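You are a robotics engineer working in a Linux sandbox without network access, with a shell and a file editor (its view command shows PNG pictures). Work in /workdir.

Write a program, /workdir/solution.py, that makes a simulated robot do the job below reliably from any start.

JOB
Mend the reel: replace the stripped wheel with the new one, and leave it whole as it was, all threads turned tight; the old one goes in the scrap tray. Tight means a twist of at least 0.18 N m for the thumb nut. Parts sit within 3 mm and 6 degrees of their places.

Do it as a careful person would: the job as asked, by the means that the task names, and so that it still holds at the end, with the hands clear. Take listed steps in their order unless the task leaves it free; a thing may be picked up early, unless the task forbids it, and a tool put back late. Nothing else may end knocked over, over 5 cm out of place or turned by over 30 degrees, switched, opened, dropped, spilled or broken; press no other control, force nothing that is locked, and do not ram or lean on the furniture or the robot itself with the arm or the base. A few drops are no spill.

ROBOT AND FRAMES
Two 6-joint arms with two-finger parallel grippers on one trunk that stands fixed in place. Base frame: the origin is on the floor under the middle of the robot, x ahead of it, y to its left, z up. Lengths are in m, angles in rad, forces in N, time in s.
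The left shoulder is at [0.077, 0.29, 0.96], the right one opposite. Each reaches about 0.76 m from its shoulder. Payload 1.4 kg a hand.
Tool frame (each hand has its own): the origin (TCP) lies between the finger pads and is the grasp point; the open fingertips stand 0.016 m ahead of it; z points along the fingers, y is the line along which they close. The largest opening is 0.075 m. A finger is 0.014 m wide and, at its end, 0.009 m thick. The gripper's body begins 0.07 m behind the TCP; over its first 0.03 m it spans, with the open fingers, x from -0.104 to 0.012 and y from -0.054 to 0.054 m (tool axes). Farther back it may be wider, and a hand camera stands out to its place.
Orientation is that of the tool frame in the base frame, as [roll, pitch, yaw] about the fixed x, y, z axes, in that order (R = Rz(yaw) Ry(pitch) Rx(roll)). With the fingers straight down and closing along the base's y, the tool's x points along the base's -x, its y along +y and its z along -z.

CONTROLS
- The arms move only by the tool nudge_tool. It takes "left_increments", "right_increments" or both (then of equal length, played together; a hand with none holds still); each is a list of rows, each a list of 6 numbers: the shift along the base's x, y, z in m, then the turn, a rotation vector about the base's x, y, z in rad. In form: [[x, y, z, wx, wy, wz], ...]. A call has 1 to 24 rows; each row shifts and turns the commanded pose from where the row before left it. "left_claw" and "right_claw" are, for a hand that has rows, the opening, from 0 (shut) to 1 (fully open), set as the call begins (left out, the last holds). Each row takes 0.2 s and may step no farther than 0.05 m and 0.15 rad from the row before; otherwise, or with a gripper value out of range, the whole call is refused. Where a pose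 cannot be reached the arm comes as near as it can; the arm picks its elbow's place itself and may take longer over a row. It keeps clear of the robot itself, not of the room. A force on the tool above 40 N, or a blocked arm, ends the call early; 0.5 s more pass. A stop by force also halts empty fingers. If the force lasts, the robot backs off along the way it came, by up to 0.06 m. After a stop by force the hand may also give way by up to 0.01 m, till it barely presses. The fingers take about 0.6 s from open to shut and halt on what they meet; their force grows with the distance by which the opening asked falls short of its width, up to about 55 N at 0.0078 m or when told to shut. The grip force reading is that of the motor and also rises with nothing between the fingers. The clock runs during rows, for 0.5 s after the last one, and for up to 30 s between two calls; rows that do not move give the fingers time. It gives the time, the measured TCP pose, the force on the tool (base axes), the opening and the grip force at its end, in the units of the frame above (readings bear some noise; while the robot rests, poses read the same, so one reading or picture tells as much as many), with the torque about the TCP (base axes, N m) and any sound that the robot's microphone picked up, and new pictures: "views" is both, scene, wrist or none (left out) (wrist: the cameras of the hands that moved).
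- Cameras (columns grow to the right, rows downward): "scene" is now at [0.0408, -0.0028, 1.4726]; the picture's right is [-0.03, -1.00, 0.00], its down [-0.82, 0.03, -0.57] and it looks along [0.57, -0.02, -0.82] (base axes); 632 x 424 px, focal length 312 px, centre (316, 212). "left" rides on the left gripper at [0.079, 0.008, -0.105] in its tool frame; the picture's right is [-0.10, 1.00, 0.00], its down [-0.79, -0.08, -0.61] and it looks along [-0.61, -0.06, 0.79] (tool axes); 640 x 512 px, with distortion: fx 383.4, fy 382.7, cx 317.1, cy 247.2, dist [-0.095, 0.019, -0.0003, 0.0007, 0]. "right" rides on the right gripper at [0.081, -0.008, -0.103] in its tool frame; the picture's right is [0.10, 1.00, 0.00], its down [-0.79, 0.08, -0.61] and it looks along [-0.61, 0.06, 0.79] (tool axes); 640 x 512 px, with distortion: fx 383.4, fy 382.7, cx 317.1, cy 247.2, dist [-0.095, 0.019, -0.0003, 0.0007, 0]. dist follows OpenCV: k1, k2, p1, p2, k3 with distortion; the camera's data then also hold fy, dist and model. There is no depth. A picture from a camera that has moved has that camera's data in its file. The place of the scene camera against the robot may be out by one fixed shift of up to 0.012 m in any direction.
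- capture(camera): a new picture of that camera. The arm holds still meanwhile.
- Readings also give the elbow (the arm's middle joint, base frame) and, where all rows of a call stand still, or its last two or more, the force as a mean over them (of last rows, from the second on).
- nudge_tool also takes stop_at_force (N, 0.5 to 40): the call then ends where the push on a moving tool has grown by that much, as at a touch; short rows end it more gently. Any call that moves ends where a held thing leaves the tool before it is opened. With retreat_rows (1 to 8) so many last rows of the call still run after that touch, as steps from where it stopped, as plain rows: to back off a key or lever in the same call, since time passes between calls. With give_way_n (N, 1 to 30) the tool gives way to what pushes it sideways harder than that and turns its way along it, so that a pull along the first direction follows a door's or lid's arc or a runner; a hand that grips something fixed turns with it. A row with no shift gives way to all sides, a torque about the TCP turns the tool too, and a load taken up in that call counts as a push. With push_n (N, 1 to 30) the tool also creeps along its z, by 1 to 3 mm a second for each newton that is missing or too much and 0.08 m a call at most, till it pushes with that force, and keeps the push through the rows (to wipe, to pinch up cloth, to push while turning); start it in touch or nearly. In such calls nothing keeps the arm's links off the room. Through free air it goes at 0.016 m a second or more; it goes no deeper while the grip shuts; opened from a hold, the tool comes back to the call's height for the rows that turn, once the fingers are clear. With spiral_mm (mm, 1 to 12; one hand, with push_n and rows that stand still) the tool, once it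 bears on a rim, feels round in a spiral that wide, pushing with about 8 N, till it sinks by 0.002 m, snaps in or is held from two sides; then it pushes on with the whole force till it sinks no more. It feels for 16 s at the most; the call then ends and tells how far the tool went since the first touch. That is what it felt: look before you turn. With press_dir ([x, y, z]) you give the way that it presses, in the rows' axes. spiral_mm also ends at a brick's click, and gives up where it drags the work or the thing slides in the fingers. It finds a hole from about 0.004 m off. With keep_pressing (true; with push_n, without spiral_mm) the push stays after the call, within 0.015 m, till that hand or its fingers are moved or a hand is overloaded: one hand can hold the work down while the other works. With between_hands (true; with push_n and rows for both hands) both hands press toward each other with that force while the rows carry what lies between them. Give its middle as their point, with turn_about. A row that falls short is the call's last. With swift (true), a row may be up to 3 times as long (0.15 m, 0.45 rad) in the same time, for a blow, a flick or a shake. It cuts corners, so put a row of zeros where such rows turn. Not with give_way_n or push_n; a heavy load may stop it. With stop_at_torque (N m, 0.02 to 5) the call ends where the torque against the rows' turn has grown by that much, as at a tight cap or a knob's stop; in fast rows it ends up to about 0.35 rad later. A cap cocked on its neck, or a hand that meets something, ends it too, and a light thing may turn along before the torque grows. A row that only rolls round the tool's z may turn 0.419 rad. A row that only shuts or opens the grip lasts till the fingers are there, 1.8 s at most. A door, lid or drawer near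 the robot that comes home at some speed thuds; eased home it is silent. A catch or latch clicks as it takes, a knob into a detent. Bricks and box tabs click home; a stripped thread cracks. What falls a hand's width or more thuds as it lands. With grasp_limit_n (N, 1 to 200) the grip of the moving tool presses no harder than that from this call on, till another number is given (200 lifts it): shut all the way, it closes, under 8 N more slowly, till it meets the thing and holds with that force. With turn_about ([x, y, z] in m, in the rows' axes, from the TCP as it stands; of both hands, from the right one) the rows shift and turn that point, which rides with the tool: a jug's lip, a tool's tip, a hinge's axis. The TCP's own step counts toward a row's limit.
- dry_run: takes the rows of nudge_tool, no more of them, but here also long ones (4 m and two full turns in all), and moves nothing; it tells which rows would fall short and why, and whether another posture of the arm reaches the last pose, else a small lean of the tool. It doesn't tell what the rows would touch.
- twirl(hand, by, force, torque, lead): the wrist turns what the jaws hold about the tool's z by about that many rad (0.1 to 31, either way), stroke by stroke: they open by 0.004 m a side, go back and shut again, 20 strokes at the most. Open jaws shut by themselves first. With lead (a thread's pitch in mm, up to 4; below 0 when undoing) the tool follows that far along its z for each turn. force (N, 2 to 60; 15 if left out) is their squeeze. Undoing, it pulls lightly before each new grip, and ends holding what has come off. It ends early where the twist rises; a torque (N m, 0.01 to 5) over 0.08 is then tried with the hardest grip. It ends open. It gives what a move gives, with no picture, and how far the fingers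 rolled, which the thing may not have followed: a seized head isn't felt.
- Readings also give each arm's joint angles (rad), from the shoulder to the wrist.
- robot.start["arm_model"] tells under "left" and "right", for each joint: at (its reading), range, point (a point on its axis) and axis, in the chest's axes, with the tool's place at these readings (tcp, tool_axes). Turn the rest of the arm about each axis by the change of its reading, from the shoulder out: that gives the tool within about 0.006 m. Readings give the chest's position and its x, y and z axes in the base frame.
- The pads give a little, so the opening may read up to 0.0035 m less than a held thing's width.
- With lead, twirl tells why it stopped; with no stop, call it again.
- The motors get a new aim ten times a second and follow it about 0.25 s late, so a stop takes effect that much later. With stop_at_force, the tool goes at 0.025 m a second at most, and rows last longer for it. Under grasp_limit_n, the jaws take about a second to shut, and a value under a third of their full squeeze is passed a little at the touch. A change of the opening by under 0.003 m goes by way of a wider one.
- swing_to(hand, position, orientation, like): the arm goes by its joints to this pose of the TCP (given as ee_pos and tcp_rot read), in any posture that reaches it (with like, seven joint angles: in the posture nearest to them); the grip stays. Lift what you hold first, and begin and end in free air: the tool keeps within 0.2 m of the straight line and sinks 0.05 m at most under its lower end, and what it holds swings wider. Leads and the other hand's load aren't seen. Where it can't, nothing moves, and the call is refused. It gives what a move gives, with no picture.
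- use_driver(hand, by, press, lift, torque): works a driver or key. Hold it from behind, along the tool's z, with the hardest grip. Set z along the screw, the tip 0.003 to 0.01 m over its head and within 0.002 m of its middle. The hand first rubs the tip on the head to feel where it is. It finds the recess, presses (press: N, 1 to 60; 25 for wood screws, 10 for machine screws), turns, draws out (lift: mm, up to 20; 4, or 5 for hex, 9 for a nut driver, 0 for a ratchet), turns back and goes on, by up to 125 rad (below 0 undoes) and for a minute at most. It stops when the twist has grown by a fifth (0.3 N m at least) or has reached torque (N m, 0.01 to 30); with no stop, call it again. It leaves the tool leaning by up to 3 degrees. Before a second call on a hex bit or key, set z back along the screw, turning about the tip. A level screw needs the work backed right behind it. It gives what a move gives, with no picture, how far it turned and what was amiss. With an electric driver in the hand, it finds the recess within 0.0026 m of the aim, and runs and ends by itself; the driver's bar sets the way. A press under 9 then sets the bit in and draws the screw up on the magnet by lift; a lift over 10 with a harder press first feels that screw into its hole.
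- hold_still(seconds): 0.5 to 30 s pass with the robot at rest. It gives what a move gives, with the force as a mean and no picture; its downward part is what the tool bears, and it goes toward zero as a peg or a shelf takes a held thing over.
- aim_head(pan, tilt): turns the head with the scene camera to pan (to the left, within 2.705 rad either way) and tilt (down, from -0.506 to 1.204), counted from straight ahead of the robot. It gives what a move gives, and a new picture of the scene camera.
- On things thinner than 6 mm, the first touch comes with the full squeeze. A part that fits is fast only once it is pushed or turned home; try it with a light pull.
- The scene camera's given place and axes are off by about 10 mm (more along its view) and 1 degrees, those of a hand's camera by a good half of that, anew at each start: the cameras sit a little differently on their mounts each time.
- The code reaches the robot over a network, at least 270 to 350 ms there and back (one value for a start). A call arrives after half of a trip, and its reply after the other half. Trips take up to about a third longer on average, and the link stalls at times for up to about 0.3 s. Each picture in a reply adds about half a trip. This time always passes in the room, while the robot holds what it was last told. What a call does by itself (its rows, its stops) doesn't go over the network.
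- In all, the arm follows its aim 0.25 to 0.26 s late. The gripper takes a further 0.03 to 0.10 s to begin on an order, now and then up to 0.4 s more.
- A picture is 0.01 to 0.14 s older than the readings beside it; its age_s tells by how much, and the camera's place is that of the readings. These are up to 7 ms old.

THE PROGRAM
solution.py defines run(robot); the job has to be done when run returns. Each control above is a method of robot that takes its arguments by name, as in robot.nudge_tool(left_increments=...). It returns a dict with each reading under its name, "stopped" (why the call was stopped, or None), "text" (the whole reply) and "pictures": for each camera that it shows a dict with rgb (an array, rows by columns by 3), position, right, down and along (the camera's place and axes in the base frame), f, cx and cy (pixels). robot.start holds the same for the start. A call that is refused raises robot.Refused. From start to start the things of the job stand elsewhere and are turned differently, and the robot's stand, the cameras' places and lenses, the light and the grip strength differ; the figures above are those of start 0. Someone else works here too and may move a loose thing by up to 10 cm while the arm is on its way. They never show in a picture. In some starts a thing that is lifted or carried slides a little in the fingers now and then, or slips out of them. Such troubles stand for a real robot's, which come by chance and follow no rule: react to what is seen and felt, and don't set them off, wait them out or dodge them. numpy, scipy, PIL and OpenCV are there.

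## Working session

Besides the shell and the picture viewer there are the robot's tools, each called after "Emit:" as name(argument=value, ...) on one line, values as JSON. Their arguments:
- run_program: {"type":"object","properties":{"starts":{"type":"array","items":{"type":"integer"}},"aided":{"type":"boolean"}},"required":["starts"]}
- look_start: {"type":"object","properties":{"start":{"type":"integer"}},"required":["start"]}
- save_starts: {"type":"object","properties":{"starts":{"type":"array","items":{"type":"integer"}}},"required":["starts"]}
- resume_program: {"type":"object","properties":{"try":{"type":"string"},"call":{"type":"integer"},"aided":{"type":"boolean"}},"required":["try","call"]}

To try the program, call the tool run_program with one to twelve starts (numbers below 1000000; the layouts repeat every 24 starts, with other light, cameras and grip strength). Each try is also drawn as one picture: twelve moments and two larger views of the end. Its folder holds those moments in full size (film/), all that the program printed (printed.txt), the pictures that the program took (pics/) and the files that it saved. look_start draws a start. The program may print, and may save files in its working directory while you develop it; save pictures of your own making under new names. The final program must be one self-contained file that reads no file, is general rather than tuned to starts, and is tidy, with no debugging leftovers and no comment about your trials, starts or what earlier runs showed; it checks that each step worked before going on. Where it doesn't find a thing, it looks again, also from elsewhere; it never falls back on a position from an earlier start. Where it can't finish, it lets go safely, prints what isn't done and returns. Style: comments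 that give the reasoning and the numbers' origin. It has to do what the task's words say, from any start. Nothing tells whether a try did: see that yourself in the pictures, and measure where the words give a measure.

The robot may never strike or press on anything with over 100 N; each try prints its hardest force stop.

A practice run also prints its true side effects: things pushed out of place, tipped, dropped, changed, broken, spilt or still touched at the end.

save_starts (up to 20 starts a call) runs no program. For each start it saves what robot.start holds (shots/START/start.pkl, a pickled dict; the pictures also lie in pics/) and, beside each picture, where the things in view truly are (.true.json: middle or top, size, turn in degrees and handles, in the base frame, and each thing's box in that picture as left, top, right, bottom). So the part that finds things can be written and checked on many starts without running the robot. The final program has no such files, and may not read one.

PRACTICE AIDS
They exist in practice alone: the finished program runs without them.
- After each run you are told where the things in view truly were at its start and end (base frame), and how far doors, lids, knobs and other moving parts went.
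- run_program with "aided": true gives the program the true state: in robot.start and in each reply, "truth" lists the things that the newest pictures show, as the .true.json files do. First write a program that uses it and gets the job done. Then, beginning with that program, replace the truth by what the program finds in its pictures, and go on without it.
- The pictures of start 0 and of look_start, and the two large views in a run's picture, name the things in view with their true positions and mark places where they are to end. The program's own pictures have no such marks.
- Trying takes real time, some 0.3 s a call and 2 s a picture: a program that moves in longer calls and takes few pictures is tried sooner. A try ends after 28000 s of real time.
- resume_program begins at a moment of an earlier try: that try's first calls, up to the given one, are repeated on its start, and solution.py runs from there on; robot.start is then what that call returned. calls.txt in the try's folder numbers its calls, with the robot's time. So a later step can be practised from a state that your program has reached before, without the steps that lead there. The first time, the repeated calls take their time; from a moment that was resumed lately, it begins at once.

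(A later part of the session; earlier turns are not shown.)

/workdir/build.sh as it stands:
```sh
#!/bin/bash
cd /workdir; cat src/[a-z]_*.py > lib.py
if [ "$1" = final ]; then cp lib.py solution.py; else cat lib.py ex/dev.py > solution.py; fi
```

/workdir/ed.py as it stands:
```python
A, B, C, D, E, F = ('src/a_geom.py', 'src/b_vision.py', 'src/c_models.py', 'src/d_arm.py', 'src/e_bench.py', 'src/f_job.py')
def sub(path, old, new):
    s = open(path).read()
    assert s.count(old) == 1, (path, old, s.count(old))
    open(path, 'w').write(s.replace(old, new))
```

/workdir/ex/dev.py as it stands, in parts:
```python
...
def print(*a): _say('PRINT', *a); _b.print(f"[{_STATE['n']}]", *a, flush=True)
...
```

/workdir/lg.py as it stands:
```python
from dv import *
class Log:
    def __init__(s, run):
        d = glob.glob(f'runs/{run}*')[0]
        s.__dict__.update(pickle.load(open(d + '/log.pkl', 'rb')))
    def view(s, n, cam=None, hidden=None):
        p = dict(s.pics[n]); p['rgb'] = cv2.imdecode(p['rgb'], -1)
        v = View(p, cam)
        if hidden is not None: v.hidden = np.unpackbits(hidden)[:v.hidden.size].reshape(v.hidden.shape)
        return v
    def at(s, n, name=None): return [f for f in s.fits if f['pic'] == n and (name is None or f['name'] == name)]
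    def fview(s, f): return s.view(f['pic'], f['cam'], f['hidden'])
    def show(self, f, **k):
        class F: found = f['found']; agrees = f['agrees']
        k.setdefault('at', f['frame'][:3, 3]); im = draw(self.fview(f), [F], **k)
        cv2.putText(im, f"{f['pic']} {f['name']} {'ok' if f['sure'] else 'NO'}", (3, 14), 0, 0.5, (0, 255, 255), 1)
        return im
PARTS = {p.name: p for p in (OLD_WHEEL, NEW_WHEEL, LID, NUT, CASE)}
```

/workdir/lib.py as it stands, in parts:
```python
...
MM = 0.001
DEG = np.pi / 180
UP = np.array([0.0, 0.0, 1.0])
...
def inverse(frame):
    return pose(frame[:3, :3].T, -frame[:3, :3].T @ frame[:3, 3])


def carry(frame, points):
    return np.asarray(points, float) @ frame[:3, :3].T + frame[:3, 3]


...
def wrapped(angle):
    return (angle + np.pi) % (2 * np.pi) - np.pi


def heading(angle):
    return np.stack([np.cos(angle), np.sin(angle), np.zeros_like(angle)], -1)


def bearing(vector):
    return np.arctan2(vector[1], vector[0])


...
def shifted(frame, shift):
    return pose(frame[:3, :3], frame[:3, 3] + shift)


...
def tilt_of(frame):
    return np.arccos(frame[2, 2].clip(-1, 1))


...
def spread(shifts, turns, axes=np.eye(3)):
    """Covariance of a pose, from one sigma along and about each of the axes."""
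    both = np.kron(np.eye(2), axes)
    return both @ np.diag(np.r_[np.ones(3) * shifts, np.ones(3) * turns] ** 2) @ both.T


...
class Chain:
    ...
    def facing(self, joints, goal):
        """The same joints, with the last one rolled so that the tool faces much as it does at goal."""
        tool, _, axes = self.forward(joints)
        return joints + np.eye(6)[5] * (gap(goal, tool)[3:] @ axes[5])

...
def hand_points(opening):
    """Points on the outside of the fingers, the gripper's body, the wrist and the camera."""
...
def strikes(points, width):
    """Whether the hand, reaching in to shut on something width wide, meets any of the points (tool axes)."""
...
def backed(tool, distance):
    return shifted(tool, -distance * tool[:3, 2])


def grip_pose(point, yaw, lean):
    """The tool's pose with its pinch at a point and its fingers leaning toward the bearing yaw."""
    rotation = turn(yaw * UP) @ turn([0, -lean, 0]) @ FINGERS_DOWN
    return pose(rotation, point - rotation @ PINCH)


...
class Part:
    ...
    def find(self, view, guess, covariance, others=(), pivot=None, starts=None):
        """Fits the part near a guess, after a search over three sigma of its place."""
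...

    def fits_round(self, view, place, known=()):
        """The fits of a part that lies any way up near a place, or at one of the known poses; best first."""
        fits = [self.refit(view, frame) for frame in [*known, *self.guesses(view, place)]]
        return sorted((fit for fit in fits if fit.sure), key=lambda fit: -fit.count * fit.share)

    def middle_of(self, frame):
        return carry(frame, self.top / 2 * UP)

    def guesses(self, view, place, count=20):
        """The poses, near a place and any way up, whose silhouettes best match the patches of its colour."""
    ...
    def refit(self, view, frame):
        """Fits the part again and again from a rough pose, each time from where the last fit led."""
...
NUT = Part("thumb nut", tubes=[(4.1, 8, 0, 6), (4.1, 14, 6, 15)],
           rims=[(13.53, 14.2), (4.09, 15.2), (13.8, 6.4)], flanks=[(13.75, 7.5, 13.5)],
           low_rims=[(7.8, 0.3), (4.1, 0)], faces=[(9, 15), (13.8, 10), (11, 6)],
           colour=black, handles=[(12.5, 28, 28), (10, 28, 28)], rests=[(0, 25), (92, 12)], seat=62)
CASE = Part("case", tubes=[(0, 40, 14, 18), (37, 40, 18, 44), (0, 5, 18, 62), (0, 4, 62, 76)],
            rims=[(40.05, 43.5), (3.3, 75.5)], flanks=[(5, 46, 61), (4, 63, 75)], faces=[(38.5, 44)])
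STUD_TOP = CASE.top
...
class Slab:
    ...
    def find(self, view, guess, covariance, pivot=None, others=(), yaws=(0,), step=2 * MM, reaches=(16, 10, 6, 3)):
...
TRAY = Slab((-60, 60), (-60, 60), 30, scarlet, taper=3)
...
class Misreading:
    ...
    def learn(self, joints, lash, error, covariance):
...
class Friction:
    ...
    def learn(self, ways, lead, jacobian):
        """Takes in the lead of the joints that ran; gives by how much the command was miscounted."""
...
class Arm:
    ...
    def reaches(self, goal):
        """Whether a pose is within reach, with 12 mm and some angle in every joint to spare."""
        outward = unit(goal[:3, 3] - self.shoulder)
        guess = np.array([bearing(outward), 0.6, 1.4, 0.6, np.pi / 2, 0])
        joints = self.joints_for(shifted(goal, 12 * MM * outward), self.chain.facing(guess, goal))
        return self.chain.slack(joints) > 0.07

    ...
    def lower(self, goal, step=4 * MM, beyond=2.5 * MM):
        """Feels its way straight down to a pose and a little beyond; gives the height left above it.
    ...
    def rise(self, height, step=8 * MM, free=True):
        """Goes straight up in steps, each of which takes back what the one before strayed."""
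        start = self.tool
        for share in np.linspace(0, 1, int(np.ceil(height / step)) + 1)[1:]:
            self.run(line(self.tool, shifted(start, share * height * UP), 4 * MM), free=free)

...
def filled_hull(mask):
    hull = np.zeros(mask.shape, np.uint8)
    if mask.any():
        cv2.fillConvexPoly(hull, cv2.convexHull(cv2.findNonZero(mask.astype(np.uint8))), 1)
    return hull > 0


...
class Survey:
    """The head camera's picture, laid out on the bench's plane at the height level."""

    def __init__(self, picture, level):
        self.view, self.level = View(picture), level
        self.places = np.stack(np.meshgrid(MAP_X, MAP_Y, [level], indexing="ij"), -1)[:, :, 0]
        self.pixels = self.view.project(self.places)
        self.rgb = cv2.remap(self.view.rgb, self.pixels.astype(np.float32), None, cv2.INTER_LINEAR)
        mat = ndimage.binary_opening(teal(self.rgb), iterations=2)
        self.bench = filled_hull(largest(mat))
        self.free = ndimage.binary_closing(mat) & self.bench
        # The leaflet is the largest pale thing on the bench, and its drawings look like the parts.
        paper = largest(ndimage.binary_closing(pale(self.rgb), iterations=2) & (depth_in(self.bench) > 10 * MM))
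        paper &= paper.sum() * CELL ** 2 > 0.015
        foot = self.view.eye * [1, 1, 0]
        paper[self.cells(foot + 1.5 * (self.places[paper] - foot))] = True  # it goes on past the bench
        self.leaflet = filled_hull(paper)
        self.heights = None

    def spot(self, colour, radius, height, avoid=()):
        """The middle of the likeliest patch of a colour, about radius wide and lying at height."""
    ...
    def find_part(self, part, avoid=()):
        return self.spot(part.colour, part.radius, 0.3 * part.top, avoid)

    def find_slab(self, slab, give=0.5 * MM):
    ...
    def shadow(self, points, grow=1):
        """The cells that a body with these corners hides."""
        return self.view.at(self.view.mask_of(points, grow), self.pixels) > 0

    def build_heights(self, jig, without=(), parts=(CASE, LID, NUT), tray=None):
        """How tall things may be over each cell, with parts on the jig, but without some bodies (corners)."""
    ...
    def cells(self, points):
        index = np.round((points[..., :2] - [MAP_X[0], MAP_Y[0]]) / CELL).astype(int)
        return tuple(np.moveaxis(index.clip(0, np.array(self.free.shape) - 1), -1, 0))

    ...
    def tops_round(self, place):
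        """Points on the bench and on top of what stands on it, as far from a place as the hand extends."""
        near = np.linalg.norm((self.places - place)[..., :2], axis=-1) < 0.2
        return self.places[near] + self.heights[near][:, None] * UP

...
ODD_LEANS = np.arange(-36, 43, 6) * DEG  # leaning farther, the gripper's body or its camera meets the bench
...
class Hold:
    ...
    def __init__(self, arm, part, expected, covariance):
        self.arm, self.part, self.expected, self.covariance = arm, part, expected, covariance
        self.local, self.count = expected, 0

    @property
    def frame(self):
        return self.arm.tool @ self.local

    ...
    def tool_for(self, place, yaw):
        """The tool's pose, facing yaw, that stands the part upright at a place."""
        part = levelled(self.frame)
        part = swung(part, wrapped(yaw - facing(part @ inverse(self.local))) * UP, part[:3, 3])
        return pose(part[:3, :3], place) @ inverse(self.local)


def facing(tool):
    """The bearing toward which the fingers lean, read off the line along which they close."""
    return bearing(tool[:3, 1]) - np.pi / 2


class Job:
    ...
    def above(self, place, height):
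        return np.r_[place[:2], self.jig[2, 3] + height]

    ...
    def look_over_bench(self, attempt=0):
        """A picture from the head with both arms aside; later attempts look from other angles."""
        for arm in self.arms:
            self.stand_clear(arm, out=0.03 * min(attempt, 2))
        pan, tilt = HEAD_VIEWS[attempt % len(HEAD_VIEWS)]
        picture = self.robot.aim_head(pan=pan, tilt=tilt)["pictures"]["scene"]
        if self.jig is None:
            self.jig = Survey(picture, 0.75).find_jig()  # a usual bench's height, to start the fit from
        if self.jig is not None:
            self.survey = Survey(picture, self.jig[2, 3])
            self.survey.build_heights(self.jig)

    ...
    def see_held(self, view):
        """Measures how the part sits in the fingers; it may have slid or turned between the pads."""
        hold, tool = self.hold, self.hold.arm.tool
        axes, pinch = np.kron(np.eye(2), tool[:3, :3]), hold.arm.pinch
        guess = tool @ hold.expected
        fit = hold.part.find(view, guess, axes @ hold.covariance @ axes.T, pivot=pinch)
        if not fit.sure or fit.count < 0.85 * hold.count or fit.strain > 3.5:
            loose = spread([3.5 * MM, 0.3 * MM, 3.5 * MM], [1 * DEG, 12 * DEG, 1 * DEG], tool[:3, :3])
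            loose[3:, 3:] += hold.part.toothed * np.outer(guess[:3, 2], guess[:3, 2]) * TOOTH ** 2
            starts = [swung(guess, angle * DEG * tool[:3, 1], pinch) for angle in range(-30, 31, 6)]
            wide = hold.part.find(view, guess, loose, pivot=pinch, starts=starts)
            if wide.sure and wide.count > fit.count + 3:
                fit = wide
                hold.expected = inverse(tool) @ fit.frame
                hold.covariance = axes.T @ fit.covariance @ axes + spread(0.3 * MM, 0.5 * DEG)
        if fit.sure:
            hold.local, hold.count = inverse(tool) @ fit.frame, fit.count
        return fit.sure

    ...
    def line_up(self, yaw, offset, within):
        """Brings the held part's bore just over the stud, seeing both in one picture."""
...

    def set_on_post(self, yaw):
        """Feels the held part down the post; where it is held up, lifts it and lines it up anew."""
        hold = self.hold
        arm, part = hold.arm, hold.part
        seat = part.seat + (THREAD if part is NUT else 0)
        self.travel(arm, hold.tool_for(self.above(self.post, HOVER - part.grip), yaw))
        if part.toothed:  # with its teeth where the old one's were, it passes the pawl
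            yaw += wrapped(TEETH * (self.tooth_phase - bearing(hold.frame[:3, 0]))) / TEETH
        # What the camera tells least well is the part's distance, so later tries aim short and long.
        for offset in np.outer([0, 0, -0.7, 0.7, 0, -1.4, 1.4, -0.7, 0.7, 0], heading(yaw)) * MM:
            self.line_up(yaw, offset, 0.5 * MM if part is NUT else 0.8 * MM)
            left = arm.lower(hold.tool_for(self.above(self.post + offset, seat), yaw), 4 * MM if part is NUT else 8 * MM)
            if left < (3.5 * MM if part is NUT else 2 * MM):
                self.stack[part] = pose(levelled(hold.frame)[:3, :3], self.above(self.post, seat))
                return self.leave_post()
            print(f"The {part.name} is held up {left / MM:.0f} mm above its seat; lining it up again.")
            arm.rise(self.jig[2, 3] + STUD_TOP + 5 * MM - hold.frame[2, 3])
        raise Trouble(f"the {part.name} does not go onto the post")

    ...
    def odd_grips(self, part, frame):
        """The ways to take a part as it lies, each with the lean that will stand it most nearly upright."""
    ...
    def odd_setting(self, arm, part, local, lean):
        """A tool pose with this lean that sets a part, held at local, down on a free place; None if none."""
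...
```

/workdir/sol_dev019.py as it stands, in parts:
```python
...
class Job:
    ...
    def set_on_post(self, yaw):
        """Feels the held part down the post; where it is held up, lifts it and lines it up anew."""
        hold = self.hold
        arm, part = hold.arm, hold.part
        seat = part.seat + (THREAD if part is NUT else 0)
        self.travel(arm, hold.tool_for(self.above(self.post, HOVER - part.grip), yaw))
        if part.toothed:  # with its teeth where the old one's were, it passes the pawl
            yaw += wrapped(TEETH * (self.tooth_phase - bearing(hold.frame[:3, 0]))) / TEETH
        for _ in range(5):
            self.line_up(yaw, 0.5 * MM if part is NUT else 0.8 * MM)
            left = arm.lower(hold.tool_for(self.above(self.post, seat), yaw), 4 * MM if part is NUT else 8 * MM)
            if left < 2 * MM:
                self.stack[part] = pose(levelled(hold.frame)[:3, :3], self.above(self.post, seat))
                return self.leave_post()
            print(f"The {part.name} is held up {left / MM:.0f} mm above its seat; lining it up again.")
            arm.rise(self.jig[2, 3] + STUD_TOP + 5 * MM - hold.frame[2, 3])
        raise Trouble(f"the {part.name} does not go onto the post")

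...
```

View /workdir/tmp.png

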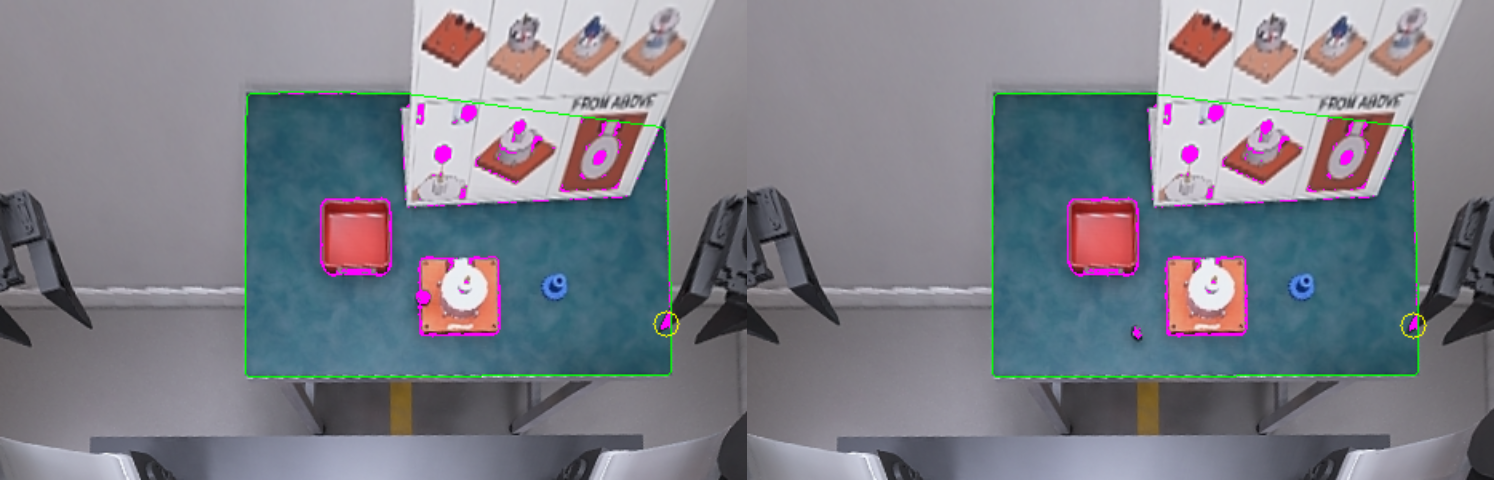

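```bash
cd /workdir && cat > e1.py <<'EOF'
from ed import *
# own hands are not things on the bench
sub(E, '''    def __init__(self, picture, level):''', '''    def __init__(self, picture, level, hands=()):''')
sub(E, '''        self.leaflet = filled_hull(paper)
''', '''        self.leaflet = filled_hull(paper)
        for points in hands:  # a black fingertip seen against the bench would pass for the nut
            self.bench &= ~self.shadow(points, 8)
''')
sub(F, '''            self.survey = Survey(picture, self.jig[2, 3])
''', '''            hands = [carry(arm.tool, hand_points(arm.opening)) for arm in self.arms]
            self.survey = Survey(picture, self.jig[2, 3], hands)
''')
# a slid part
sub(F, '''            if wide.sure and wide.count > fit.count + 3:''', '''            if wide.sure and wide.count > fit.count + (-2 if fit.strain > 3.5 else 3):''')
sub(F, '''        self.local, self.count = expected, 0
''', '''        self.local, self.count = expected, 0
        self.felt = np.zeros(3)  # by how much touch has shown the camera to be out
''')
sub(F, '''            hold.local, hold.count = inverse(tool) @ fit.frame, fit.count''', '''            hold.local, hold.count = shifted(inverse(tool) @ fit.frame, hold.felt), fit.count''')
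sub(F, '''    def set_on_post(self, yaw):''', '''    def touch_off(self, yaw):
        """Measures the held part's distance from the camera, by resting it on the stud beside its bore."""
        hold, arm = self.hold, self.hold.arm
        beside = 5 * MM * heading(yaw + np.pi / 2)
        self.line_up(yaw, beside, 1.5 * MM)
        # Pressed so, the arm reads half a mm lower than it is.
        error = arm.lower(hold.tool_for(self.above(self.post + beside, STUD_TOP), yaw), beyond=7 * MM) + 0.5 * MM
        if abs(error) < 6 * MM:
            sight = hold.local[:3, 3] - arm.seat[:3, 3]
            shift = -sight * error / (arm.tool[2, :3] @ sight)
            hold.local, hold.felt = shifted(hold.local, shift), hold.felt + shift
        arm.rise(self.jig[2, 3] + STUD_TOP + 5 * MM - hold.frame[2, 3])

    def set_on_post(self, yaw):''')
sub(F, '''        # What the camera tells least well is the part's distance, so later tries aim short and long.
        for offset in np.outer([0, 0, -0.7, 0.7, 0, -1.4, 1.4, -0.7, 0.7, 0], heading(yaw)) * MM:
''', '''        # What the camera tells least well is the part's distance: later tries feel it, or aim short and long.
        for tries, offset in enumerate(np.outer([0, 0, -0.7, 0.7, 0, 0, -1.4, 1.4, -0.7, 0.7], heading(yaw)) * MM):
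            if tries % 4 == 1:
                self.touch_off(yaw)
''')
sub(F, '''            if left < (3.5 * MM if part is NUT else 2 * MM):''', '''            if left < 2 * MM:''')
EOF
python e1.py && sh build.sh && cat > t26.py <<'EOF'
import time, itertools, sys
from lg import *
def scene(run,n):
    L=Log(run)
    class R: start=L.start; Refused=KeyError
    job=Job(R); f=[f for f in L.fits if f['name']=='lost' and f['pic']==n][0]; job.jig=f['jig']
    m=[p for p in sorted(L.pics) if L.log[p-1][0]=='aim_head' and p<n][-1]
    p=dict(L.pics[m]); p['rgb']=cv2.imdecode(p['rgb'],-1)
    job.survey=Survey(p,job.jig[2,3]); job.tray=job.survey.find_slab(TRAY)
    job.stack={CASE:job.jig.copy()}
    for side,*a in L.fixes[:60]: job.arms[int(side>0)].misreading.learn(*a)
    return L,job,f
def plan(job,part,fr):
    t=time.process_time(); out='NONE'; k=0
    for arm,handle,tool,lean in itertools.islice(job.odd_grips(part,fr),30):
        g=job.odd_setting(arm,part,inverse(tool)@fr,lean); k+=1
        if g is not None:
            e=g@inverse(tool)@fr
            out=f"{arm.side} h{handle} yaw{wrapped(facing(tool))/DEG:.0f} lean{np.arcsin(tool[:3,2]@heading(facing(tool)))/DEG:.0f} -> {lean/DEG:.0f} yaw{wrapped(facing(g))/DEG:.0f} tilt {tilt_of(e)/DEG:.0f} az {bearing(e[:3,2])/DEG:.0f} at {g[:2,3]}"; break
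    print(part.name,fr[:3,3]*1000,f'tilt {tilt_of(fr)/DEG:.0f} az {bearing(fr[:3,2])/DEG:.0f}',out,k,f'{time.process_time()-t:.1f}s',flush=True)
if __name__=='__main__':
    for run,n in [('026_start1003',310),('026_start1003',307),('026_start1003',188),('026_start1003',691),('026_start1008',276),('026_start1014',216)]:
        L,job,f=scene(run,n); plan(job,PARTS[f['part']],f['frame'])
EOF
python t26.py
```

```text
thumb nut [361.83 -22.19 743.61] tilt 88 az -66 NONE 0 0.3s
thumb nut [363.15 -21.2  736.55] tilt 92 az -61 NONE 0 0.2s
thumb nut [415.15 -53.39 743.73] tilt 177 az 79 NONE 0 0.6s
thumb nut [ 349.25 -210.67  744.05] tilt 178 az 35 NONE 0 0.7s
stripped wheel [502.19 135.08 772.87] tilt 123 az -78 NONE 0 0.2s
stripped wheel [524.18  47.89 758.05] tilt 123 az -85 NONE 0 0.2s
```

```bash
cd /workdir && cat > t27.py <<'EOF'
from t26 import *
for run,n in [('026_start1003',310),('026_start1003',188),('026_start1008',276)]:
    L,self,f=scene(run,n); part,frame=PARTS[f['part']],f['frame']
    self.survey.build_heights(self.jig, [carry(frame, 1.15 * part.hull)], self.stack, self.tray)
    tops=self.survey.tops_round(frame[:3,3]); own=carry(frame,part.bulk)
    print(run,n,self.jig[:3,3], 'lowest',(carry(frame,part.hull)[:,2].min()-self.jig[2,3])*1000)
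    for handle, yaw, lean in product(range(len(part.handles)), np.arange(0, 360, 10) * DEG, ODD_LEANS):
        height,_,width=part.handles[handle]
        local = inverse(grip_pose(np.zeros(3), yaw, lean)) @ frame
        if abs(local[1, 2]) > np.sin(7 * DEG): continue
        tilts = np.abs(wrapped(np.arctan2(-local[0, 2], -local[2, 2]) - ODD_LEANS))
        ok=[round(r/DEG) for r,l in part.rests if np.abs(tilts-r).min()<l and (r==0 or r+l<tilt_of(frame)-10*DEG)]
        if not ok or (tilt_of(frame)>170*DEG and round(yaw/DEG)%60): continue
        tools=[grip_pose(carry(frame, height * UP) + lift * UP, yaw, lean) for lift in (0, 2.5 * MM, 5 * MM)]
        print(' h',handle,round(yaw/DEG),round(lean/DEG),ok,'bench',[int(strikes(carry(inverse(t),tops),width)) for t in tools],'own',[int(strikes(carry(inverse(t),own),width)) for t in tools],'reach',[[int(a.reaches(g)) for g in (tools[1],backed(tools[1],0.06),shifted(tools[1],0.06*UP))] for a in self.arms])
EOF
python t27.py
```

```text
026_start1003 310 [ 0.43 -0.16  0.73] lowest -0.14677620312175677
 h 0 110 30 [0] bench [1, 1, 1] own [0, 0, 0] reach [[1, 1, 1], [0, 0, 0]]
 h 0 110 36 [0] bench [1, 1, 1] own [0, 0, 0] reach [[1, 1, 1], [0, 0, 0]]
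 h 0 110 42 [0] bench [1, 1, 1] own [0, 0, 0] reach [[1, 1, 1], [0, 0, 0]]
 h 0 120 30 [0] bench [1, 1, 1] own [0, 0, 0] reach [[1, 1, 1], [0, 0, 0]]
 h 0 120 36 [0] bench [1, 1, 1] own [0, 0, 0] reach [[1, 1, 1], [0, 0, 0]]
 h 0 120 42 [0] bench [1, 1, 1] own [0, 0, 0] reach [[1, 1, 1], [0, 0, 0]]
 h 0 290 -36 [0] bench [1, 1, 1] own [0, 0, 0] reach [[1, 1, 1], [0, 0, 0]]
 h 0 290 -30 [0] bench [1, 1, 1] own [0, 0, 0] reach [[1, 1, 1], [0, 0, 0]]
 h 0 290 -24 [0] bench [1, 1, 1] own [0, 0, 0] reach [[1, 1, 1], [0, 0, 0]]
 h 0 300 -36 [0] bench [1, 1, 1] own [0, 0, 0] reach [[1, 1, 1], [0, 0, 0]]
 h 0 300 -30 [0] bench [1, 1, 1] own [0, 0, 0] reach [[1, 1, 1], [0, 0, 0]]
 h 0 300 -24 [0] bench [1, 1, 1] own [0, 0, 0] reach [[1, 1, 1], [0, 0, 0]]
 h 1 110 30 [0] bench [1, 1, 1] own [0, 0, 0] reach [[1, 1, 1], [0, 0, 0]]
 h 1 110 36 [0] bench [1, 1, 1] own [0, 0, 0] reach [[1, 1, 1], [0, 0, 0]]
 h 1 110 42 [0] bench [1, 1, 1] own [0, 0, 0] reach [[1, 1, 1], [0, 0, 0]]
 h 1 120 30 [0] bench [1, 1, 1] own [0, 0, 0] reach [[1, 1, 1], [0, 0, 0]]
 h 1 120 36 [0] bench [1, 1, 1] own [0, 0, 0] reach [[1, 1, 1], [0, 0, 0]]
 h 1 120 42 [0] bench [1, 1, 1] own [0, 0, 0] reach [[1, 1, 1], [0, 0, 0]]
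 h 1 290 -36 [0] bench [1, 1, 1] own [0, 0, 0] reach [[1, 1, 1], [0, 0, 0]]
 h 1 290 -30 [0] bench [1, 1, 1] own [0, 0, 0] reach [[1, 1, 1], [0, 0, 0]]
 h 1 290 -24 [0] bench [1, 1, 1] own [0, 0, 0] reach [[1, 1, 1], [0, 0, 0]]
 h 1 300 -36 [0] bench [1, 1, 1] own [0, 0, 0] reach [[1, 1, 1], [0, 0, 0]]
 h 1 300 -30 [0] bench [1, 1, 1] own [0, 0, 0] reach [[1, 1, 1], [0, 0, 0]]
 h 1 300 -24 [0] bench [1, 1, 1] own [0, 0, 0] reach [[1, 1, 1], [0, 0, 0]]
026_start1003 188 [ 0.43 -0.16  0.73] lowest -2.138807750057925
 h 0 0 -36 [92] bench [1, 1, 1] own [0, 0, 0] reach [[0, 0, 0], [0, 0, 0]]
 h 0 0 42 [92] bench [1, 1, 1] own [0, 0, 0] reach [[1, 1, 1], [1, 1, 1]]
 h 0 60 -36 [92] bench [1, 1, 1] own [0, 0, 0] reach [[0, 0, 0], [1, 1, 1]]
 h 0 120 -36 [92] bench [1, 1, 1] own [0, 0, 0] reach [[1, 1, 1], [0, 0, 0]]
 h 0 180 -36 [92] bench [1, 1, 1] own [0, 0, 0] reach [[0, 0, 0], [0, 0, 0]]
 h 0 180 42 [92] bench [1, 1, 1] own [0, 0, 0] reach [[0, 0, 0], [0, 0, 0]]
 h 0 240 42 [92] bench [1, 1, 1] own [0, 0, 0] reach [[0, 0, 0], [1, 1, 1]]
 h 0 300 42 [92] bench [1, 1, 1] own [0, 0, 0] reach [[0, 0, 0], [1, 1, 1]]
 h 1 0 -36 [92] bench [1, 1, 1] own [0, 0, 0] reach [[0, 0, 0], [0, 0, 0]]
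 h 1 0 42 [92] bench [1, 1, 1] own [0, 0, 0] reach [[1, 1, 1], [1, 1, 1]]
 h 1 60 -36 [92] bench [1, 1, 1] own [0, 0, 0] reach [[0, 0, 0], [1, 1, 1]]
 h 1 120 -36 [92] bench [1, 1, 1] own [0, 0, 0] reach [[1, 1, 1], [0, 0, 0]]
 h 1 180 -36 [92] bench [1, 1, 1] own [0, 0, 0] reach [[0, 0, 0], [0, 0, 0]]
 h 1 180 42 [92] bench [1, 1, 1] own [0, 0, 0] reach [[0, 0, 0], [0, 0, 0]]
 h 1 240 42 [92] bench [1, 1, 1] own [0, 0, 0] reach [[0, 0, 0], [1, 1, 1]]
 h 1 300 42 [92] bench [1, 1, 1] own [0, 0, 0] reach [[0, 0, 0], [1, 1, 1]]
026_start1008 276 [0.46 0.02 0.75] lowest -1.150675005407109
 h 0 100 42 [0] bench [1, 1, 1] own [1, 1, 1] reach [[0, 0, 0], [0, 0, 0]]
 h 0 110 42 [0] bench [1, 1, 1] own [1, 1, 1] reach [[0, 0, 0], [0, 0, 0]]
 h 0 280 -36 [0] bench [1, 1, 1] own [0, 0, 0] reach [[0, 0, 0], [0, 0, 0]]
 h 0 290 -36 [0] bench [1, 1, 1] own [0, 0, 1] reach [[0, 0, 0], [0, 0, 0]]
 h 1 100 42 [0] bench [1, 1, 1] own [0, 0, 0] reach [[0, 0, 0], [0, 0, 0]]
 h 1 110 42 [0] bench [1, 1, 1] own [0, 0, 0] reach [[0, 0, 0], [0, 0, 0]]
 h 1 280 -36 [0] bench [1, 1, 1] own [0, 0, 0] reach [[0, 0, 0], [0, 0, 0]]
 h 1 290 -36 [0] bench [1, 1, 1] own [0, 0, 0] reach [[0, 0, 0], [0, 0, 0]]
```

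```bash
cd /workdir && cat > t28.py <<'EOF'
from t26 import *
np.set_printoptions(linewidth=250)
for run,n in [('026_start1003',310),('026_start1003',188)]:
    L,self,f=scene(run,n); part,frame=PARTS[f['part']],f['frame']
    self.survey.build_heights(self.jig, [carry(frame, 1.15 * part.hull)], self.stack, self.tray)
    i,j=self.survey.cells(part.middle_of(frame)); print((self.survey.heights[i-12:i+13,j-12:j+13]*1000).astype(int))
    print(self.survey.find_part(NUT,[(self.jig[:3,3],0.05),(np.array([.39,-.55,.73]),.05)])*1000, part.middle_of(frame)*1000)
    tops=self.survey.tops_round(frame[:3,3])
    t=grip_pose(carry(frame,0.0125*UP)+0.005*UP,110*DEG if n==310 else 0,30*DEG if n==310 else 42*DEG); loc=carry(inverse(t),tops)
    hit=[p for p in loc if strikes(p[None],0.028)]; print(len(hit),np.array(hit[::max(1,len(hit)//6)])*1000, carry(t,np.array(hit[::max(1,len(hit)//6)]))*1000)
EOF
python t28.py
```

```text
[[0 0 0 0 0 0 0 0 0 0 0 0 0 0 0 0 0 0 0 0 0 0 0 0 0]
 [0 0 0 0 0 0 0 0 0 0 0 0 0 0 0 0 0 0 0 0 0 0 0 0 0]
 [0 0 0 0 0 0 0 0 0 0 0 0 0 0 0 0 0 0 0 0 0 0 0 0 0]
 [0 0 0 0 0 0 0 0 0 0 0 0 0 0 0 0 0 0 0 0 0 0 0 0 0]
 [0 0 0 0 0 0 0 0 0 0 0 0 0 0 0 0 0 0 0 0 0 0 0 0 0]
 [0 0 0 0 0 0 0 0 0 0 0 0 0 0 0 0 0 0 0 0 0 0 0 0 0]
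 [0 0 0 0 0 0 0 0 0 0 0 0 0 0 0 0 0 0 0 0 0 0 0 0 0]
 [0 0 0 0 0 0 0 0 0 0 0 0 0 0 0 0 0 0 0 0 0 0 0 0 0]
 [0 0 0 0 0 0 0 0 0 0 0 0 0 0 0 0 0 0 0 0 0 0 0 0 0]
 [0 0 0 0 0 0 0 0 0 0 0 0 0 0 0 0 0 0 0 0 0 0 0 0 0]
 [0 0 0 0 0 0 0 0 0 0 0 0 0 0 0 0 0 0 0 0 0 0 0 0 0]
 [0 0 0 0 0 0 0 0 0 0 0 0 0 0 0 0 0 0 0 0 0 0 0 0 0]
 [0 0 0 0 0 0 0 0 0 0 0 0 0 0 0 0 0 0 0 0 0 0 0 0 0]
 [0 0 0 0 0 0 0 0 0 0 0 0 0 0 0 0 0 0 0 0 0 0 0 0 0]
 [0 0 0 0 0 0 0 0 0 0 0 0 0 0 0 0 0 0 0 0 0 0 0 0 0]
 [0 0 0 0 0 0 0 0 0 0 0 0 0 0 0 0 0 0 0 0 0 0 0 0 0]
 [0 0 0 0 0 0 0 0 0 0 0 0 0 0 0 0 0 0 0 0 0 0 0 0 0]
 [0 0 0 0 0 0 0 0 0 0 0 0 0 0 0 0 0 0 0 0 0 0 0 0 0]
 [0 0 0 0 0 0 0 0 0 0 0 0 0 0 0 0 0 0 0 0 0 0 0 0 0]
 [0 0 0 0 0 0 0 0 0 0 0 0 0 0 0 0 0 0 0 0 0 0 0 0 0]
 [0 0 0 0 0 0 0 0 0 0 0 0 0 0 0 0 0 0 0 0 0 0 0 0 0]
 [0 0 0 0 0 0 0 0 0 0 0 0 0 0 0 0 0 0 0 0 0 0 0 0 0]
 [0 0 0 0 0 0 0 0 0 0 0 0 0 0 0 0 0 0 0 0 0 0 0 0 0]
 [0 0 0 0 0 0 0 0 0 0 0 0 0 0 0 0 0 0 0 0 0 0 0 0 0]
 [0 0 0 0 0 0 0 0 0 0 0 0 0 0 0 0 0 0 0 0 0 0 0 0 0]]
[372.08 -31.95 730.06] [364.93 -29.01 743.89]
21 [[  94.62  -12.11 -110.92]
 [  97.95  -13.9  -112.85]
 [  90.62  -16.98 -108.62]
 [  96.39  -17.75 -111.95]
 [  89.07  -20.83 -107.72]
 [  94.84  -21.59 -111.05]
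 [  98.17  -23.39 -112.98]] [[ 427.   -163.    806.06]
 [ 430.   -166.    806.06]
 [ 430.   -157.    806.06]
 [ 433.   -163.    806.06]
 [ 433.   -154.    806.06]
 [ 436.   -160.    806.06]
 [ 439.   -163.    806.06]]
[[0 0 0 0 0 0 0 0 0 0 0 0 0 0 0 0 0 0 0 0 0 0 0 0 0]
 [0 0 0 0 0 0 0 0 0 0 0 0 0 0 0 0 0 0 0 0 0 0 0 0 0]
 [0 0 0 0 0 0 0 0 0 0 0 0 0 0 0 0 0 0 0 0 0 0 0 0 0]
 [0 0 0 0 0 0 0 0 0 0 0 0 0 0 0 0 0 0 0 0 0 0 0 0 0]
 [0 0 0 0 0 0 0 0 0 0 0 0 0 0 0 0 0 0 0 0 0 0 0 0 0]
 [0 0 0 0 0 0 0 0 0 0 0 0 0 0 0 0 0 0 0 0 0 0 0 0 0]
 [0 0 0 0 0 0 0 0 0 0 0 0 0 0 0 0 0 0 0 0 0 0 0 0 0]
 [0 0 0 0 0 0 0 0 0 0 0 0 0 0 0 0 0 0 0 0 0 0 0 0 0]
 [0 0 0 0 0 0 0 0 0 0 0 0 0 0 0 0 0 0 0 0 0 0 0 0 0]
 [0 0 0 0 0 0 0 0 0 0 0 0 0 0 0 0 0 0 0 0 0 0 0 0 0]
 [0 0 0 0 0 0 0 0 0 0 0 0 0 0 0 0 0 0 0 0 0 0 0 0 0]
 [0 0 0 0 0 0 0 0 0 0 0 0 0 0 0 0 0 0 0 0 0 0 0 0 0]
 [0 0 0 0 0 0 0 0 0 0 0 0 0 0 0 0 0 0 0 0 0 0 0 0 0]
 [0 0 0 0 0 0 0 0 0 0 0 0 0 0 0 0 0 0 0 0 0 0 0 0 0]
 [0 0 0 0 0 0 0 0 0 0 0 0 0 0 0 0 0 0 0 0 0 0 0 0 0]
 [0 0 0 0 0 0 0 0 0 0 0 0 0 0 0 0 0 0 0 0 0 0 0 0 0]
 [0 0 0 0 0 0 0 0 0 0 0 0 0 0 0 0 0 0 0 0 0 0 0 0 0]
 [0 0 0 0 0 0 0 0 0 0 0 0 0 0 0 0 0 0 0 0 0 0 0 0 0]
 [0 0 0 0 0 0 0 0 0 0 0 0 0 0 0 0 0 0 0 0 0 0 0 0 0]
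 [0 0 0 0 0 0 0 0 0 0 0 0 0 0 0 0 0 0 0 0 0 0 0 0 0]
 [0 0 0 0 0 0 0 0 0 0 0 0 0 0 0 0 0 0 0 0 0 0 0 0 0]
 [0 0 0 0 0 0 0 0 0 0 0 0 0 0 0 0 0 0 0 0 0 0 0 0 0]
 [0 0 0 0 0 0 0 0 0 0 0 0 0 0 0 0 0 0 0 0 0 0 0 0 0]
 [0 0 0 0 0 0 0 0 0 0 0 0 0 0 0 0 0 0 0 0 0 0 0 0 0]
 [0 0 0 0 0 0 0 0 0 0 0 0 0 0 0 0 0 0 0 0 0 0 0 0 0]]
[418.02 -54.13 730.06] [415.24 -52.95 736.25]
25 [[  6.59 -26.35  11.9 ]
 [  6.59  15.65  11.9 ]
 [  6.59  27.65  11.9 ]
 [  4.36 -17.35  13.91]
 [  4.36  24.65  13.91]
 [  2.13 -17.35  15.92]
 [  2.13  24.65  15.92]] [[412.   -79.   730.06]
 [412.   -37.   730.06]
 [412.   -25.   730.06]
 [415.   -70.   730.06]
 [415.   -28.   730.06]
 [418.   -70.   730.06]
 [418.   -28.   730.06]]
```

```bash
cd /workdir && cat > e2.py <<'EOF'
from ed import *
sub(C, '''    def fits_round(self, view, place, known=()):
        """The fits of a part that lies any way up near a place, or at one of the known poses; best first."""
        fits = [self.refit(view, frame) for frame in [*known, *self.guesses(view, place)]]
        return sorted((fit for fit in fits if fit.sure), key=lambda fit: -fit.count * fit.share)
''', '''    def fits_round(self, view, place):
        """The distinct fits of a part that lies any way up near a place, the best first."""
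        fits, distinct = [self.refit(view, frame) for frame in self.guesses(view, place)], []
        for fit in sorted((fit for fit in fits if fit.sure), key=lambda fit: -fit.count * fit.share):
            if all(np.linalg.norm(carry(fit.frame, self.top * UP) - carry(other.frame, self.top * UP)) +
                   np.linalg.norm(fit.frame[:3, 3] - other.frame[:3, 3]) > 5 * MM for other in distinct):
                distinct.append(fit)
        return distinct

    def through(self, views, fit):
        """Refines a fit in one view after another; gives the last fit and how well each view bears it out."""
        support = []
        for view in views:
            doubt = 4 * fit.covariance + spread(1 * MM, 1 * DEG)
            trial = self.find(view, fit.frame, doubt, pivot=self.middle_of(fit.frame))
            support.append(trial.sure * trial.count * trial.share)
            fit = trial if trial.sure else fit
        return fit, support
''')
EOF
python e2.py && sh build.sh && cat > t29.py <<'EOF'
import sys,time
from lg import *
for d in sorted(glob.glob('runs/026_start*'))[int(sys.argv[1])::2]:
    L=Log(d[5:]); F=[f for f in L.fits if f['name']=='lost']; seen=set()
    for a,b in zip(F,F[1:]):
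        if b['pic']-a['pic']>3 or a['frame'] is None or not len(b['known']): continue
        part=PARTS[a['part']]; t=b['truth'].get({'lid':'reel lid'}.get(part.name,part.name)); jig=a['jig']; tc=b['truth']['reel case']
        key=(tuple(t['centre']),t['tilt'])
        if t['tilt']==0 or (key in seen and d[-4:]!='1010' and t['tilt']!=90): continue
        seen.add(key)
        c=np.array(t['centre'])-np.r_[np.array(tc['centre'][:2])-[0.011,0],0.74]
        views=[L.fview(a),L.fview(b)]; t0=time.process_time()
        cands=[x for v,f in zip(views,(a,b)) for x in part.fits_round(v,f['place'])[:4]]
        R=sorted((part.through(views,x) for x in cands),key=lambda r:-sum(r[1]))
        if not R: print(d[-4:],a['pic'],'none'); continue
        show=lambda fit,s: f"t{tilt_of(fit.frame)/DEG:4.0f} d{(part.middle_of(fit.frame)-jig[:3,3]-c)*1000} sup{np.round(s)} sh{fit.share:.2f}"
        alt=[r for r in R if r[0].frame[:3,2]@R[0][0].frame[:3,2]<0.9]
        old='' if b['frame'] is None else f"old t{tilt_of(b['frame'])/DEG:.0f}"
        print(d[-4:],a['pic'],f"{part.name:14s} T{t['tilt']:3d} {old} |",show(*R[0]),'| alt',show(*alt[0]) if alt else '',f'{time.process_time()-t0:.0f}s',flush=True)
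EOF
export OMP_NUM_THREADS=1 OPENBLAS_NUM_THREADS=1; (timeout 560 python t29.py 0 > o0.txt 2>&1 &) ; timeout 560 python t29.py 1 > o1.txt 2>&1; sleep 5; cat o0.txt o1.txt
```

```text
1003 155 thumb nut      T180 old t177 | t 177 d[-0.55 -0.21 -0.83] sup[69. 58.] sh0.75 | alt t   3 d[-0.98 -0.69 -4.05] sup[43. 27.] sh0.59 23s
1003 185 thumb nut      T180 old t177 | t 176 d[-0.48  0.32 -1.69] sup[68. 61.] sh0.76 | alt t 151 d[-1.78 -1.63 -0.26] sup[41. 35.] sh0.56 20s
1003 234 thumb nut      T 90 old t89 | t  90 d[-4.05 -1.38  2.5 ] sup[50. 48.] sh0.79 | alt t 119 d[-3.95 -1.21  2.87] sup[24. 53.] sh0.75 15s
1003 264 thumb nut      T180 old t177 | t 178 d[-1.7  -2.13 -0.52] sup[61. 62.] sh0.78 | alt t  21 d[-1.99 -2.11 -3.33] sup[30. 35.] sh0.68 20s
1003 300 thumb nut      T 90 old t78 | t  62 d[  58.68 -626.55   11.42] sup[19. 32.] sh0.64 | alt t  78 d[  80.36 -550.45   45.05] sup[ 0. 19.] sh0.49 16s
1003 307 thumb nut      T 90 old t88 | t  89 d[-1.81 -2.36  2.15] sup[64. 53.] sh0.83 | alt t  92 d[-0.19 -8.1   4.32] sup[40. 20.] sh0.46 21s
1003 319 thumb nut      T 90 old t89 | t  89 d[-1.63 -2.11  1.19] sup[57. 48.] sh0.79 | alt t  83 d[-1.54 -4.6  -0.94] sup[34. 24.] sh0.51 21s
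1003 328 thumb nut      T 90  | t  63 d[  87.74 -618.89    1.45] sup[56.  0.] sh0.86 | alt  14s
1003 335 thumb nut      T 90 old t88 | t  89 d[-1.73 -2.22  1.83] sup[71. 44.] sh0.75 | alt t 122 d[-1.92 -2.22  2.19] sup[26. 31.] sh0.57 21s
1003 344 thumb nut      T 90 old t91 | t  91 d[ 132.47 -543.33   -2.7 ] sup[ 0. 25.] sh0.58 | alt t  63 d[  65.63 -605.24   22.38] sup[16.  0.] sh0.45 20s
1003 356 thumb nut      T 90 old t60 | t 118 d[  83.23 -604.79   18.34] sup[57.  0.] sh0.87 | alt t  63 d[  75.08 -606.03   20.82] sup[52.  0.] sh0.83 19s
1003 368 thumb nut      T 90 old t88 | t  90 d[-1.79 -2.38  1.86] sup[54. 48.] sh0.79 | alt t  88 d[ 1.27 -5.92 -0.12] sup[41.  0.] sh0.73 20s
1003 380 thumb nut      T 90 old t88 | t  89 d[-1.58 -1.91  1.12] sup[73. 38.] sh0.70 | alt t  78 d[-0.3  -4.12  1.09] sup[ 0. 40.] sh0.61 19s
1003 392 thumb nut      T 90 old t77 | t  90 d[-1.57 -1.95  0.97] sup[62. 34.] sh0.66 | alt t  77 d[-1.98 -4.62 -0.29] sup[ 0. 45.] sh0.64 19s
1003 426 thumb nut      T168 old t177 | t 178 d[-0.5  -1.05 -7.14] sup[44. 68.] sh0.81 | alt t   5 d[ -1.06  -1.16 -11.13] sup[31. 34.] sh0.67 16s
1003 460 thumb nut      T 90  | t  63 d[  67.14 -709.35   23.08] sup[40.  0.] sh0.72 | alt t 111 d[  73.33 -708.22   18.09] sup[0. 0.] sh0.49 12s
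1003 467 thumb nut      T 90 old t88 | t  89 d[-3.38 -1.07  2.86] sup[44. 43.] sh0.75 | alt t  90 d[-8.71 -0.01 11.6 ] sup[20. 20.] sh0.46 17s
1003 688 thumb nut      T180 old t178 | t 178 d[ 1.41 -1.89 -0.27] sup[46. 67.] sh0.80 | alt t   5 d[ 1.17 -1.78 -4.39] sup[32. 37.] sh0.70 21s
1003 736 thumb nut      T 90 old t80 | t  92 d[-0.16 -1.36 -2.52] sup[66.  0.] sh0.76 | alt t  78 d[-1.67 -6.89  5.47] sup[20. 18.] sh0.49 20s
1003 772 thumb nut      T168 old t176 | t 177 d[ -0.95  -0.97 -10.35] sup[58. 62.] sh0.78 | alt t   4 d[ -1.58  -0.78 -14.32] sup[29. 27.] sh0.60 21s
1005 140 lid            T 12 old t13 | t  13 d[-0.85 -0.18 -0.36] sup[ 90. 109.] sh0.85 | alt t 167 d[ -1.03   1.97 -10.09] sup[72. 67.] sh0.56 33s
1005 189 stripped wheel T 34 old t33 | t  33 d[ 1.8  -1.96 -0.67] sup[60. 46.] sh0.60 | alt t 127 d[  4.07   0.4  -15.83] sup[42.  0.] sh0.57 36s
1007 115 thumb nut      T 90 old t90 | t  85 d[ 1.7  -1.24 -0.81] sup[35. 31.] sh0.57 | alt t  88 d[0.82 3.46 1.17] sup[31. 26.] sh0.58 21s
1007 146 thumb nut      T 90 old t90 | t  90 d[ 0.83 -2.14  2.43] sup[39. 44.] sh0.68 | alt t  95 d[1.4  3.69 0.79] sup[26. 30.] sh0.62 21s
1007 177 thumb nut      T 90 old t85 | t  86 d[ 2.79 -0.65 -3.37] sup[35. 34.] sh0.60 | alt t 123 d[1.66 2.87 0.74] sup[19. 25.] sh0.52 21s
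1007 208 thumb nut      T 90 old t91 | t  83 d[ 1.78 -1.04  0.33] sup[49. 31.] sh0.57 | alt t 114 d[ 3.85  2.57 -5.1 ] sup[26.  0.] sh0.53 20s
1004 304 lid            T 35 old t35 | t  35 d[-1.14  0.42 -0.46] sup[112.  89.] sh0.76 | alt t 145 d[-0.63 -5.45 -8.94] sup[73. 57.] sh0.52 35s
1006 226 stripped wheel T180 old t179 | t 177 d[ 3.55 -1.87 -2.82] sup[27. 27.] sh0.56 | alt t  81 d[29.86 -6.61 -0.37] sup[ 0. 26.] sh0.55 28s
1008 200 lid            T 40 old t40 | t  40 d[-0.67 -0.49  0.23] sup[100.  83.] sh0.74 | alt t 140 d[-0.02 -7.03 -7.35] sup[68. 53.] sh0.50 30s
1008 273 stripped wheel T124 old t123 | t 123 d[-0.14 -0.57 -0.53] sup[33. 50.] sh0.74 | alt t 137 d[ 9.85  8.37 -8.58] sup[29.  0.] sh0.63 35s
1010 214 new wheel      T 59 old t48 | t  48 d[  9.38 -13.44 -11.18] sup[51. 37.] sh0.52 | alt t 100 d[ 47.53 -20.31 -39.82] sup[ 0. 43.] sh0.59 32s
1010 227 new wheel      T 59 old t60 | t  59 d[-0.04  0.07 -1.22] sup[53. 58.] sh0.75 | alt t 132 d[ 41.13 -16.9  -43.35] sup[ 0. 35.] sh0.53 39s
1010 245 new wheel      T 59 old t48 | t  48 d[ 10.65 -13.8  -12.51] sup[38. 30.] sh0.49 | alt t  99 d[ 47.16 -20.81 -40.07] sup[ 0. 43.] sh0.59 39s
1010 278 new wheel      T 59 old t59 | t  60 d[-0.02  0.2  -1.12] sup[57. 63.] sh0.78 | alt t 100 d[ 46.67 -20.   -39.8 ] sup[ 0. 40.] sh0.56 35s
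1010 290 new wheel      T 59 old t48 | t  48 d[ 6.55 -4.35 -3.33] sup[38. 39.] sh0.52 | alt t 101 d[ 25.23 -34.12 -38.98] sup[34.  0.] sh0.52 22s
1010 309 new wheel      T 59 old t100 | t  51 d[ 10.74 -18.46 -18.97] sup[46.  0.] sh0.60 | alt t 100 d[ 44.76 -18.39 -37.85] sup[ 0. 43.] sh0.59 38s
1010 318 new wheel      T 59 old t100 | t  49 d[ 10.55 -13.41 -13.74] sup[48. 48.] sh0.61 | alt t 100 d[ 44.86 -19.41 -38.56] sup[ 0. 47.] sh0.61 38s
1010 327 new wheel      T 59 old t49 | t  49 d[  8.47 -12.79 -10.84] sup[51. 36.] sh0.52 | alt t 100 d[ 47.81 -19.95 -40.74] sup[ 0. 41.] sh0.57 36s
1010 346 new wheel      T 59 old t49 | t  49 d[ 10.4  -13.63 -12.78] sup[43. 42.] sh0.56 | alt t 101 d[ 25.82 -34.11 -39.65] sup[35.  0.] sh0.53 40s
1010 365 new wheel      T 59 old t60 | t  48 d[  9.38 -14.93 -13.3 ] sup[38. 45.] sh0.57 | alt t  76 d[ 12.37 -18.58 -18.74] sup[34.  0.] sh0.52 43s
```

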